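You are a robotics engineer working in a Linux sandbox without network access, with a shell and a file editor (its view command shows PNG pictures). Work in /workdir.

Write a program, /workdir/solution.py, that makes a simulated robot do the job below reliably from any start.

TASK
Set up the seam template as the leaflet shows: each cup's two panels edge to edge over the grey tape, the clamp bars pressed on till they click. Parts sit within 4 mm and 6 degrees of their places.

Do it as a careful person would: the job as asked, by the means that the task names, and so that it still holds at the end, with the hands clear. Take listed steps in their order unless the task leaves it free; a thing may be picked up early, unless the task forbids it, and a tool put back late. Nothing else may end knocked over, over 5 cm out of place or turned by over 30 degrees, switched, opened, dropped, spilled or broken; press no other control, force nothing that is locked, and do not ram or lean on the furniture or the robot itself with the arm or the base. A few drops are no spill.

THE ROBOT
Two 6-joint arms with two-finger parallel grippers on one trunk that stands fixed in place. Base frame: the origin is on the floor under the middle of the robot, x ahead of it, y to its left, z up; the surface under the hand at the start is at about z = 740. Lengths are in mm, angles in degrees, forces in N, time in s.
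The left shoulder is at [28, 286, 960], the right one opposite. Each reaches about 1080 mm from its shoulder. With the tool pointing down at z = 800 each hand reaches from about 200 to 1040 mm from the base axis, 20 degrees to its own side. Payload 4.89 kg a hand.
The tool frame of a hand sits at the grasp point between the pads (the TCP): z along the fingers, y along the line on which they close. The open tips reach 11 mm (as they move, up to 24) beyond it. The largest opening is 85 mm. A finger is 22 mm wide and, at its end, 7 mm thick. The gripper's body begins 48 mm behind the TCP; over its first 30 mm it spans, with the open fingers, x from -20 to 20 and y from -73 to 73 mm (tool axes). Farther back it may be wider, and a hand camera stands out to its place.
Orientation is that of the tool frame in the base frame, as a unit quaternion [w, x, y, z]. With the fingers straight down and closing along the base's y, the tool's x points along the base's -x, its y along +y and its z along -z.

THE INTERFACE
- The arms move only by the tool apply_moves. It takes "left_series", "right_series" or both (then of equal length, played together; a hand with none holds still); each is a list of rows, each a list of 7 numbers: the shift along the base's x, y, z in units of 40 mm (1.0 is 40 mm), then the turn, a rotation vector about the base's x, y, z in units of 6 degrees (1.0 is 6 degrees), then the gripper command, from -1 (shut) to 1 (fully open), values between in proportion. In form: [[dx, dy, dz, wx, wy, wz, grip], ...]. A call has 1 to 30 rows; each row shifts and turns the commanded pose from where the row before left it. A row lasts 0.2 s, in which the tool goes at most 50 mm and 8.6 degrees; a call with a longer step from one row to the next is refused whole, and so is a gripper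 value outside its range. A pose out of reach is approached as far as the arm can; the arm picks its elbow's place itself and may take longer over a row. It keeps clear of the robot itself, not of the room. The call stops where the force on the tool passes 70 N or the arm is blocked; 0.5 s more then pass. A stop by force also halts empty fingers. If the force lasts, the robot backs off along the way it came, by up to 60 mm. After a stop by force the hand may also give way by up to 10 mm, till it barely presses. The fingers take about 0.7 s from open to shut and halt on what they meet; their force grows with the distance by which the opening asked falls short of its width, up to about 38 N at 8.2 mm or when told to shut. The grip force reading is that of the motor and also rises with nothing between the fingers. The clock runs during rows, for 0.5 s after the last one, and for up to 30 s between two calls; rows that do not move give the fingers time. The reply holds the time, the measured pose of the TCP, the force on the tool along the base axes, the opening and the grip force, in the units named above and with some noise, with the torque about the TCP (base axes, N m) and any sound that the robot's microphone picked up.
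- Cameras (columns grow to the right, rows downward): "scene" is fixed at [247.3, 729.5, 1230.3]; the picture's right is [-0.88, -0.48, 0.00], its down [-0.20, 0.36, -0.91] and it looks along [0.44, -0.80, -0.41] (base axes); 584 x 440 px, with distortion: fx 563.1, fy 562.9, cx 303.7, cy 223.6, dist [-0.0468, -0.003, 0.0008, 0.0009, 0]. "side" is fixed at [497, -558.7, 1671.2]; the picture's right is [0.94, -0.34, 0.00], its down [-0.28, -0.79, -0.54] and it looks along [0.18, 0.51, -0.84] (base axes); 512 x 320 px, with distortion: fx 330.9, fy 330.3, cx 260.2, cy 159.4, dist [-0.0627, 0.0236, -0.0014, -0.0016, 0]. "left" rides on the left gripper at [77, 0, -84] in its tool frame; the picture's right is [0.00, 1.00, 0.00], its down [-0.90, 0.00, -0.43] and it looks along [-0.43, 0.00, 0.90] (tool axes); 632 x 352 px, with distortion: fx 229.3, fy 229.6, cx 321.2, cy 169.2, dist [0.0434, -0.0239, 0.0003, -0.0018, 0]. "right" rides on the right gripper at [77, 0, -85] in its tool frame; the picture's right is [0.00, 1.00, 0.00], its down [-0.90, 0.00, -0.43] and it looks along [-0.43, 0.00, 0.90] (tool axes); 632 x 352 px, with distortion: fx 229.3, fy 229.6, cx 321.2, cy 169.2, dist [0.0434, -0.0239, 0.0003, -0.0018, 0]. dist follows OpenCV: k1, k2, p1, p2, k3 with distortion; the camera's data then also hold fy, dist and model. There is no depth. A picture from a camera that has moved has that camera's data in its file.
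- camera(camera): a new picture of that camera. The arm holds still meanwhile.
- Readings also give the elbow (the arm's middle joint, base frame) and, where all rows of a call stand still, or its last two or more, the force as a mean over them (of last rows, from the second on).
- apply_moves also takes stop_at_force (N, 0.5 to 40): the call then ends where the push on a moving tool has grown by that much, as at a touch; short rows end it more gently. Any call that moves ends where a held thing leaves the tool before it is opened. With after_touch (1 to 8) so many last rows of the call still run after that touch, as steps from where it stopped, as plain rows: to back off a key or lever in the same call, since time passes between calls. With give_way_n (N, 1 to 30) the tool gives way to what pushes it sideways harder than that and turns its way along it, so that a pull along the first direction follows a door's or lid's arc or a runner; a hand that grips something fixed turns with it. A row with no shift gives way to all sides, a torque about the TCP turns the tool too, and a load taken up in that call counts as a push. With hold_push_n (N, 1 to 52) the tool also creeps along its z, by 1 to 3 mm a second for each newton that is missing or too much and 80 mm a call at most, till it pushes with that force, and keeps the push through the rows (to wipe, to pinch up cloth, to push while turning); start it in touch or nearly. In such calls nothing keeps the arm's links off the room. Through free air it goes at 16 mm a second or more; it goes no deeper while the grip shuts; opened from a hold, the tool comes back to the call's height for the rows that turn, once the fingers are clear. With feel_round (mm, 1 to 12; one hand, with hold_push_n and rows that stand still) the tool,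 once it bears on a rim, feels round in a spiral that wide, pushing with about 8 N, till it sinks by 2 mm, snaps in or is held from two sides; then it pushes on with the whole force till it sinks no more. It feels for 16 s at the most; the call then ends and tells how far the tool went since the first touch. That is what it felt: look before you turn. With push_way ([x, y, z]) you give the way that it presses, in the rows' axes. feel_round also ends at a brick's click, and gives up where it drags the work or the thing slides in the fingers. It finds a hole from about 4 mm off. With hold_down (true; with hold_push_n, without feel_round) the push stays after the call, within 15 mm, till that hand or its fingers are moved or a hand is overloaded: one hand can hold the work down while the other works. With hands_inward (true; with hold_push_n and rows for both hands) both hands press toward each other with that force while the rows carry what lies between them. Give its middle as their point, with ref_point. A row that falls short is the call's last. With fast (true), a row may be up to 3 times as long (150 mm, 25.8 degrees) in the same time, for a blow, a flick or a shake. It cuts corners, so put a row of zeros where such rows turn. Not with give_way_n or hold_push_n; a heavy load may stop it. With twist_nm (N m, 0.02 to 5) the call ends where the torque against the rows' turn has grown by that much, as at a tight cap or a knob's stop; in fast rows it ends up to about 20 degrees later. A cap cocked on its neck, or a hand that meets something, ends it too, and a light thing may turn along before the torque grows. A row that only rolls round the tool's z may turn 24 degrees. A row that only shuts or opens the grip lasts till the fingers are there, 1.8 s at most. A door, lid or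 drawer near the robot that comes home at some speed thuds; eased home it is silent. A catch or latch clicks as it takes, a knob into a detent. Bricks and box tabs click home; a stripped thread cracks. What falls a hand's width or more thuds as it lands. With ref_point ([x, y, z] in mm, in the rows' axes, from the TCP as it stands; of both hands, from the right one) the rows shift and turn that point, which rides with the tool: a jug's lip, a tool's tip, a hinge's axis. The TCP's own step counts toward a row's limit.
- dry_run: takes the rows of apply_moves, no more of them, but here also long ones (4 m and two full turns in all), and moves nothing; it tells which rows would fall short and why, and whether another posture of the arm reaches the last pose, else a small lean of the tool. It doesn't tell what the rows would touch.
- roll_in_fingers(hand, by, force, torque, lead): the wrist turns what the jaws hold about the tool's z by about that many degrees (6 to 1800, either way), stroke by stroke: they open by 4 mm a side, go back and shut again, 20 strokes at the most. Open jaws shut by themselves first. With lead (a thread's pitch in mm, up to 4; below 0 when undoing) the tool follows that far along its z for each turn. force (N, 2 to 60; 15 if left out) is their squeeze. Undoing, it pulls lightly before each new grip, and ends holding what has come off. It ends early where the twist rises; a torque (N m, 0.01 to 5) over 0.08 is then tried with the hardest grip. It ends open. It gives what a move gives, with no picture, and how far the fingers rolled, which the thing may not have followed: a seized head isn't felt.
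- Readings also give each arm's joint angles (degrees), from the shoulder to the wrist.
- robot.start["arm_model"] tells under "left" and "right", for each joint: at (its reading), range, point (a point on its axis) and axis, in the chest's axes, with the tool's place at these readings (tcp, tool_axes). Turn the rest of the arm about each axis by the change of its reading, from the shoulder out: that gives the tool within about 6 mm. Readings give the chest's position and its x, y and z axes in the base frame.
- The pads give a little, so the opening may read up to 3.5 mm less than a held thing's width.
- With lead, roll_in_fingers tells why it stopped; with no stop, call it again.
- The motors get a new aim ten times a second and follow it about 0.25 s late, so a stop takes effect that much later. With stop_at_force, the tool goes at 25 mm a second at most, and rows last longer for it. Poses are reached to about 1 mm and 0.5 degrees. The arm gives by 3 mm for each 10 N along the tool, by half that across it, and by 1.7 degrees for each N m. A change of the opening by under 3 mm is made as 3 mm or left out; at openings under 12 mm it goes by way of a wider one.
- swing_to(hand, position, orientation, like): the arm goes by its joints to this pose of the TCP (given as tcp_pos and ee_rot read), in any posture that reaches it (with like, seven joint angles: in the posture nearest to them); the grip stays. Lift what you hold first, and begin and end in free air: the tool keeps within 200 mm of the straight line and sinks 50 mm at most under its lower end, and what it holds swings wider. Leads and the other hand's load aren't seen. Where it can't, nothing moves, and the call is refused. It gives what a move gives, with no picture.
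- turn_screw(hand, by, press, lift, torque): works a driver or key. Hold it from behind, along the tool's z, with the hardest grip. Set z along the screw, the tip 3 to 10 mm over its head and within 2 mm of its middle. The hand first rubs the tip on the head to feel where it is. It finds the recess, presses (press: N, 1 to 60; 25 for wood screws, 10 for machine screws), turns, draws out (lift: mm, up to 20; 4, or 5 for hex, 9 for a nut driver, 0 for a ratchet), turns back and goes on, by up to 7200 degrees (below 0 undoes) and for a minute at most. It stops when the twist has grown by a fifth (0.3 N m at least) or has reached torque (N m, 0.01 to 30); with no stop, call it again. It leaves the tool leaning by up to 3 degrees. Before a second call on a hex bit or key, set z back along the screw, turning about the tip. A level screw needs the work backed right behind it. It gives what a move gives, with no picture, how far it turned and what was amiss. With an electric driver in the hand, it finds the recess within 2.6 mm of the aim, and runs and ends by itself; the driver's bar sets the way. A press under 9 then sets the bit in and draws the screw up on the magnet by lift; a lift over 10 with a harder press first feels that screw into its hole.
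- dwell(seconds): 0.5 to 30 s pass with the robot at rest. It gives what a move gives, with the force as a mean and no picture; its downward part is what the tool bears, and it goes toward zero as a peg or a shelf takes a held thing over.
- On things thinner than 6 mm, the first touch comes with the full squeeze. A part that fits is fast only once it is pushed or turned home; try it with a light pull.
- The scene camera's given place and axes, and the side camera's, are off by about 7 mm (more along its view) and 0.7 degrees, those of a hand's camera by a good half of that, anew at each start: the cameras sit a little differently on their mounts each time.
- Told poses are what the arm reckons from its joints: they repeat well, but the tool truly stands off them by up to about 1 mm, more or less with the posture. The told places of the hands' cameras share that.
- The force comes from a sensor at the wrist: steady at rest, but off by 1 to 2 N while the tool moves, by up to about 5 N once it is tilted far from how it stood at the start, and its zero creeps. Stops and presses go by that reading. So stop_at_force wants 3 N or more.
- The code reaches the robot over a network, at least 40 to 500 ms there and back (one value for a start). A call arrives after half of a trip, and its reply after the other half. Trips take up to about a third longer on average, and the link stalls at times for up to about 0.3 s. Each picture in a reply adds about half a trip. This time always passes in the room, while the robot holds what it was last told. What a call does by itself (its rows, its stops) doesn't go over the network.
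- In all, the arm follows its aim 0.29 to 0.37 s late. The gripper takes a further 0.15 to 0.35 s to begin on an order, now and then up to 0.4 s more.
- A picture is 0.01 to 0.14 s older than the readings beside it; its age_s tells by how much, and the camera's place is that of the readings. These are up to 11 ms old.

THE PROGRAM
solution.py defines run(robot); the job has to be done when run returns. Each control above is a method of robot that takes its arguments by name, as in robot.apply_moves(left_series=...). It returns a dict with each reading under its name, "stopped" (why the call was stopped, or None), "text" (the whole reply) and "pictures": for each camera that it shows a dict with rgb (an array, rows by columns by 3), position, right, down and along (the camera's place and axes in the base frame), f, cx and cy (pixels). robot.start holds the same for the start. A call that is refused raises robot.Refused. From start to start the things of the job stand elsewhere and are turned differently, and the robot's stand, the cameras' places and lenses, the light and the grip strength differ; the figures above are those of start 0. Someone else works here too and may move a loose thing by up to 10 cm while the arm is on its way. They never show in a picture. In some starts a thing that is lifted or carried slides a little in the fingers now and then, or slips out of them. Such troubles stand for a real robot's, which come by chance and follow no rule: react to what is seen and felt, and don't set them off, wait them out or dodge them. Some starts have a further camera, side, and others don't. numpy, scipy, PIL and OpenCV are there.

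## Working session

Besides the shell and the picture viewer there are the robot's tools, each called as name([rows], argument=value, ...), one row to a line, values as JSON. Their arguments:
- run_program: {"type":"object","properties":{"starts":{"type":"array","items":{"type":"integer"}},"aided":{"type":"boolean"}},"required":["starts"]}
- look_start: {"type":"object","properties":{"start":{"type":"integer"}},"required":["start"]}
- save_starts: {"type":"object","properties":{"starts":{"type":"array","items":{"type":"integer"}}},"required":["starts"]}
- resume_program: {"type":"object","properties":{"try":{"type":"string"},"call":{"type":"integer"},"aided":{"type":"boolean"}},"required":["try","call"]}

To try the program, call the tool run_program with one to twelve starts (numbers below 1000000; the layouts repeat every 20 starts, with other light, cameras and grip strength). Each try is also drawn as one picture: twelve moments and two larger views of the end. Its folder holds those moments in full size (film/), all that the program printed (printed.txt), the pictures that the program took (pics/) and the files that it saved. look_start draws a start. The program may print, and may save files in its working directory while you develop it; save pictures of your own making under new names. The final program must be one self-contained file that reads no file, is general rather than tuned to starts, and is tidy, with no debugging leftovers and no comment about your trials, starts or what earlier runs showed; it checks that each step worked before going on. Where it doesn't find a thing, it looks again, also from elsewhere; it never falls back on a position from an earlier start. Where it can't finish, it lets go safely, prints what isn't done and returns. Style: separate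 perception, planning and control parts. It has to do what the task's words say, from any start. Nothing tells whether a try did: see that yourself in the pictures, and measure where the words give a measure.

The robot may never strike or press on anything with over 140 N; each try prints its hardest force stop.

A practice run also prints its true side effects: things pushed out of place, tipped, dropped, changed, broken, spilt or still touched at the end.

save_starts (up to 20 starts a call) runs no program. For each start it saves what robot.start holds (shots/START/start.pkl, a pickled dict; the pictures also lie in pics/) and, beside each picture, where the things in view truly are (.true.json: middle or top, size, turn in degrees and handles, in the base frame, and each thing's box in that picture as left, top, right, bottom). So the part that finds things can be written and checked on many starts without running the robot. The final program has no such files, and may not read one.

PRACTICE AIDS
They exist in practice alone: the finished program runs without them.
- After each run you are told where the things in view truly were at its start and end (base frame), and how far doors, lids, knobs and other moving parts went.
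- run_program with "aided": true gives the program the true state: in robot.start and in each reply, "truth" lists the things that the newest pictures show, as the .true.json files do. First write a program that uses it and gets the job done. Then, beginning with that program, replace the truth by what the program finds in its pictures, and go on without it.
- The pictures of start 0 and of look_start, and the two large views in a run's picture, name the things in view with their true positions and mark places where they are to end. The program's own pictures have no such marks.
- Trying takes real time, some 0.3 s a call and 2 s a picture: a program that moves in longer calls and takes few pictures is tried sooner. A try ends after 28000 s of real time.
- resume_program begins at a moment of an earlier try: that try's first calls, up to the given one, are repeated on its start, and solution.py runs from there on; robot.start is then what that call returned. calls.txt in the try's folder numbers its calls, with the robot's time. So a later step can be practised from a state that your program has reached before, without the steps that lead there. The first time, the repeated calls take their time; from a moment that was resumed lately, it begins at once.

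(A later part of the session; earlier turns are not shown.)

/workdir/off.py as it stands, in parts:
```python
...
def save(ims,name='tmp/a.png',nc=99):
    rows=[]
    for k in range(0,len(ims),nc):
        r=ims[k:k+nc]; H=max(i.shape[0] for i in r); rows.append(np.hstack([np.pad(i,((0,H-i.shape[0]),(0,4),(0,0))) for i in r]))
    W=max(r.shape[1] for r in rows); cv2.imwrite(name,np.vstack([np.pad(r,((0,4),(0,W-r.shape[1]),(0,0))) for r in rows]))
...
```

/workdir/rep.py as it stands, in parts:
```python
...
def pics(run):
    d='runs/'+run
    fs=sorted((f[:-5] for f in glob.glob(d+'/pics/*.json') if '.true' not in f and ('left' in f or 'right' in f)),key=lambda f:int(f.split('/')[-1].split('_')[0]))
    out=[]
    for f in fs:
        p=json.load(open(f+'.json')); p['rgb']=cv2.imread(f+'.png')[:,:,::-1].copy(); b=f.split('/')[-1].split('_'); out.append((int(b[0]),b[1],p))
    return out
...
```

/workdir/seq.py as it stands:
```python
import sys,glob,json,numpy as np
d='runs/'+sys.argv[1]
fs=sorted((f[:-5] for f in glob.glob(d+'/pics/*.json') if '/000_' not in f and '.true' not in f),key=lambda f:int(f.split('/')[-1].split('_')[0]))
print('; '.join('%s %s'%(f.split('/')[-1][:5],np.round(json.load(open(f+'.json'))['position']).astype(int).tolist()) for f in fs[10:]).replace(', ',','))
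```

```bash
cd /workdir && md5sum solution.py final_v5.py && grep -nE "truth|open\(|pickle|imwrite|debug" solution.py; for r in 038_start1071 038_start1077 038_start1074 037_start1066 037_start1068; do echo "== $r"; python seq.py $r; done; python - <<'EOF'
from rep import *
ims=[]
for k in range(1070,1080):
    p=pics('038_start%d'%k)[-2][2]['rgb'][:,:,::-1][20:290,40:600].copy(); p=cv2.resize(p,None,fx=.8,fy=.8,interpolation=cv2.INTER_AREA); cv2.putText(p,str(k),(5,18),0,.55,(0,0,255),2); ims.append(p)
save(ims,nc=3)
EOF
```

```text
c01fc12dd087c9cc2a2b2bb2ad26e911  solution.py
c01fc12dd087c9cc2a2b2bb2ad26e911  final_v5.py
== 038_start1071
045_l [696,374,905]; 054_l [688,261,887]; 062_l [708,236,905]; 067_r [728,-265,908]; 076_r [763,208,890]; 086_l [765,208,908]; 095_l [721,199,888]; 103_l [708,236,904]; 112_l [709,235,905]; 114_l [696,475,905]; 123_l [688,131,887]; 130_l [709,106,905]; 135_r [573,-215,909]; 143_r [716,70,890]; 151_r [707,104,906]; 160_r [706,106,906]; 165_l [542,425,905]; 173_l [685,2,887]; 180_l [709,-24,905]; 185_r [728,-164,909]; 192_r [717,-61,890]; 200_r [707,-25,907]; 202_r [706,20,937]; 212_r [706,-25,906]; 217_l [566,165,911]; 224_l [709,258,901]; 234_l [628,223,912]; 242_l [709,214,905]; 253_l [664,288,912]; 262_l [708,127,905]; 274_l [583,-78,911]; 282_l [708,83,904]; 293_r [621,74,912]; 300_r [706,-2,906]; 309_r [663,74,912]; 316_r [705,-47,907]; 326_r [707,-25,907]; 328_r [706,105,906]; 332_l [708,235,905]
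== 038_start1077
043_l [646,223,904]; 052_l [635,109,887]; 060_l [658,84,905]; 065_r [682,-415,908]; 074_r [669,50,889]; 082_r [661,87,905]; 092_r [660,86,905]; 097_l [645,323,905]; 106_l [637,-20,887]; 114_l [658,-46,904]; 118_r [526,-364,907]; 127_r [670,-80,889]; 134_r [659,-44,905]; 144_r [660,-45,905]; 148_l [491,273,905]; 156_l [636,-151,887]; 164_l [658,-175,905]; 169_r [681,-314,907]; 177_r [671,-211,889]; 185_r [659,-174,905]; 194_r [660,-175,905]; 198_l [528,136,910]; 201_l [451,58,970]; 203_l [551,207,912]; 212_l [646,106,902]; 223_r [466,-302,904]; 225_r [422,-294,928]; 233_r [659,64,904]; 243_r [572,-77,910]; 251_r [660,-22,904]; 262_r [614,-76,911]; 269_r [659,-66,904]; 278_r [572,-18,911]; 285_r [659,-153,904]; 296_r [614,136,911]; 304_r [658,-196,904]; 314_r [659,-175,905]; 316_r [660,-45,905]; 318_r [660,86,905]
== 038_start1074
045_l [696,373,905]; 054_l [686,260,886]; 062_l [708,235,905]; 067_r [732,-264,908]; 076_r [766,210,890]; 086_l [766,210,907]; 094_l [720,198,888]; 103_l [708,234,905]; 112_l [709,234,906]; 114_l [696,474,905]; 122_l [687,130,886]; 125_l [678,130,886]; 132_l [708,104,905]; 137_r [578,-213,909]; 145_r [720,71,890]; 153_r [710,107,906]; 162_r [710,105,907]; 166_l [542,424,904]; 174_l [687,1,886]; 182_l [708,-26,905]; 187_r [731,-162,908]; 194_r [720,-59,890]; 202_r [712,-24,906]; 211_r [710,-24,906]; 215_l [557,207,910]; 223_l [708,256,900]; 233_l [621,285,912]; 240_l [709,212,904]; 249_l [664,286,911]; 258_l [709,126,903]; 266_l [520,31,904]; 268_l [476,22,931]; 277_l [710,84,905]; 290_r [622,74,912]; 297_r [710,-1,906]; 306_r [664,-75,912]; 313_r [711,-45,906]; 322_r [710,-24,907]; 324_r [710,107,906]; 328_l [710,234,905]
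== 037_start1066
044_l [694,325,906]; 053_l [686,211,887]; 061_l [706,185,905]; 066_r [719,-318,908]; 075_r [707,110,889]; 085_l [720,111,907]; 094_l [719,150,890]; 102_l [707,186,906]; 111_l [708,185,905]; 114_l [695,426,906]; 122_l [686,81,888]; 130_l [708,54,906]; 135_r [576,-268,907]; 143_r [720,19,888]; 150_r [710,54,905]; 159_r [709,53,905]; 164_l [539,375,905]; 172_l [687,-50,887]; 180_l [707,-75,906]; 184_r [731,-217,908]; 192_r [720,-112,888]; 200_r [708,-76,905]; 208_r [710,-77,906]; 213_l [577,237,911]; 221_l [706,208,900]; 229_l [614,290,911]; 237_l [707,164,905]; 247_l [662,237,912]; 255_l [706,77,904]; 265_r [578,26,911]; 273_r [710,30,904]; 284_r [622,23,911]; 291_r [710,-56,905]; 302_r [663,24,911]; 310_r [710,-100,904]; 320_r [709,-77,906]; 322_r [710,53,904]; 326_l [708,183,906]
== 037_start1068
044_l [696,322,905]; 053_l [686,210,886]; 061_l [707,185,905]; 066_r [720,-314,907]; 076_r [709,114,890]; 087_l [721,112,907]; 095_l [719,149,889]; 103_l [708,184,905]; 112_l [707,184,904]; 115_l [695,425,905]; 123_l [686,79,886]; 131_l [708,54,905]; 135_r [577,-264,908]; 143_r [720,20,889]; 151_r [710,56,906]; 160_r [710,55,905]; 165_l [540,374,905]; 174_l [686,-49,886]; 182_l [708,-75,905]; 186_r [732,-214,908]; 194_r [721,-110,890]; 202_r [709,-74,905]; 210_r [710,-74,906]; 215_l [539,284,911]; 222_l [707,206,900]; 231_l [596,232,910]; 240_l [708,163,903]; 252_l [662,234,911]; 260_l [709,75,904]; 272_r [579,24,911]; 279_r [709,34,906]; 290_r [622,24,910]; 297_r [709,-51,904]; 306_r [664,24,911]; 313_r [710,-96,904]; 325_r [711,-75,906]; 327_r [710,56,906]; 331_l [709,185,905]
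```

View /workdir/tmp/a.png

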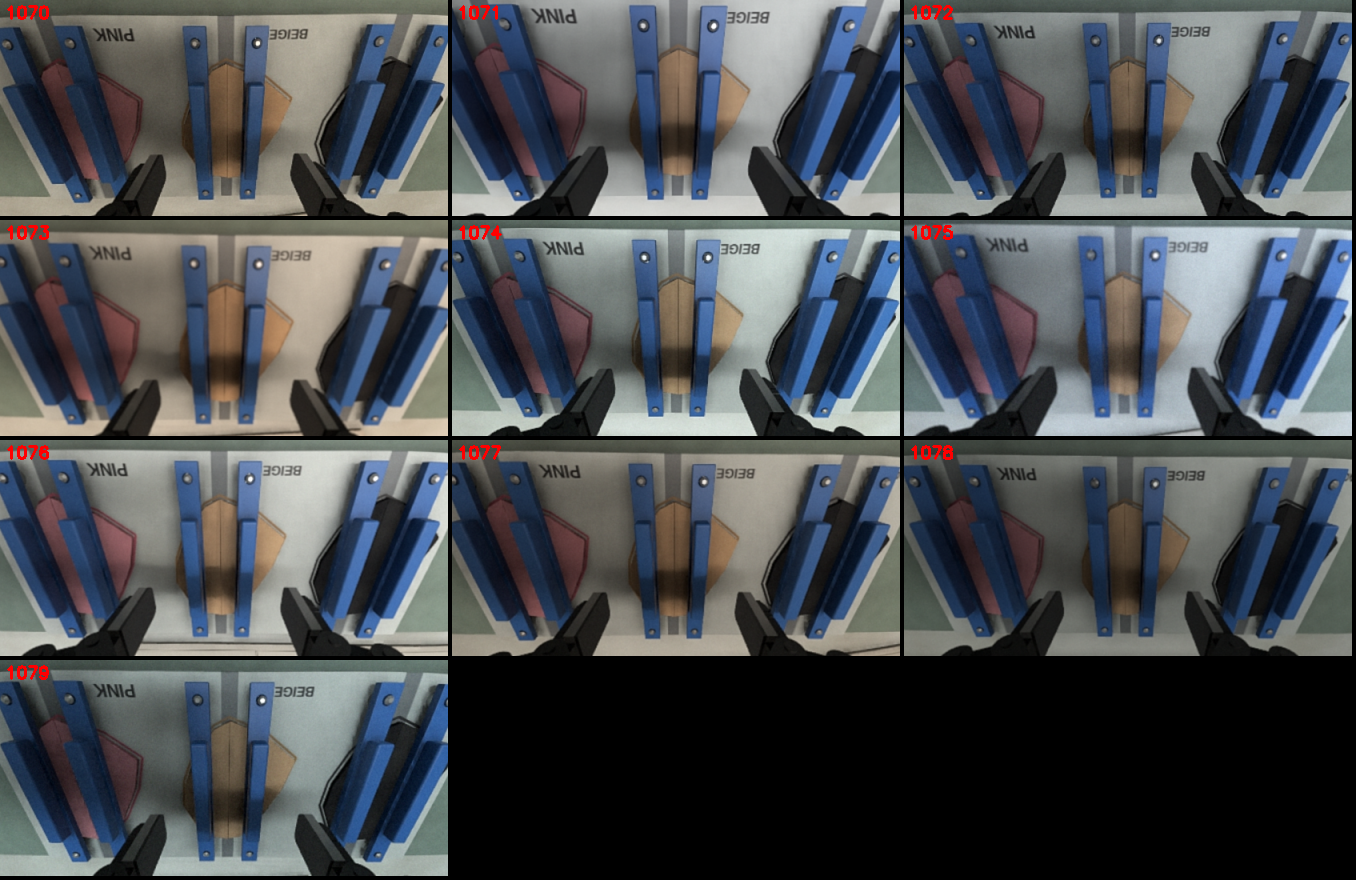

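```bash
cd /workdir && md5sum solution.py final_v5.py && python3 -m py_compile solution.py && echo compiles && grep -nE "open\(|imread|imwrite|pickle|truth|np\.load|np\.save" solution.py; wc -l solution.py
```

```text
c01fc12dd087c9cc2a2b2bb2ad26e911  solution.py
c01fc12dd087c9cc2a2b2bb2ad26e911  final_v5.py
compiles
1971 solution.py
```

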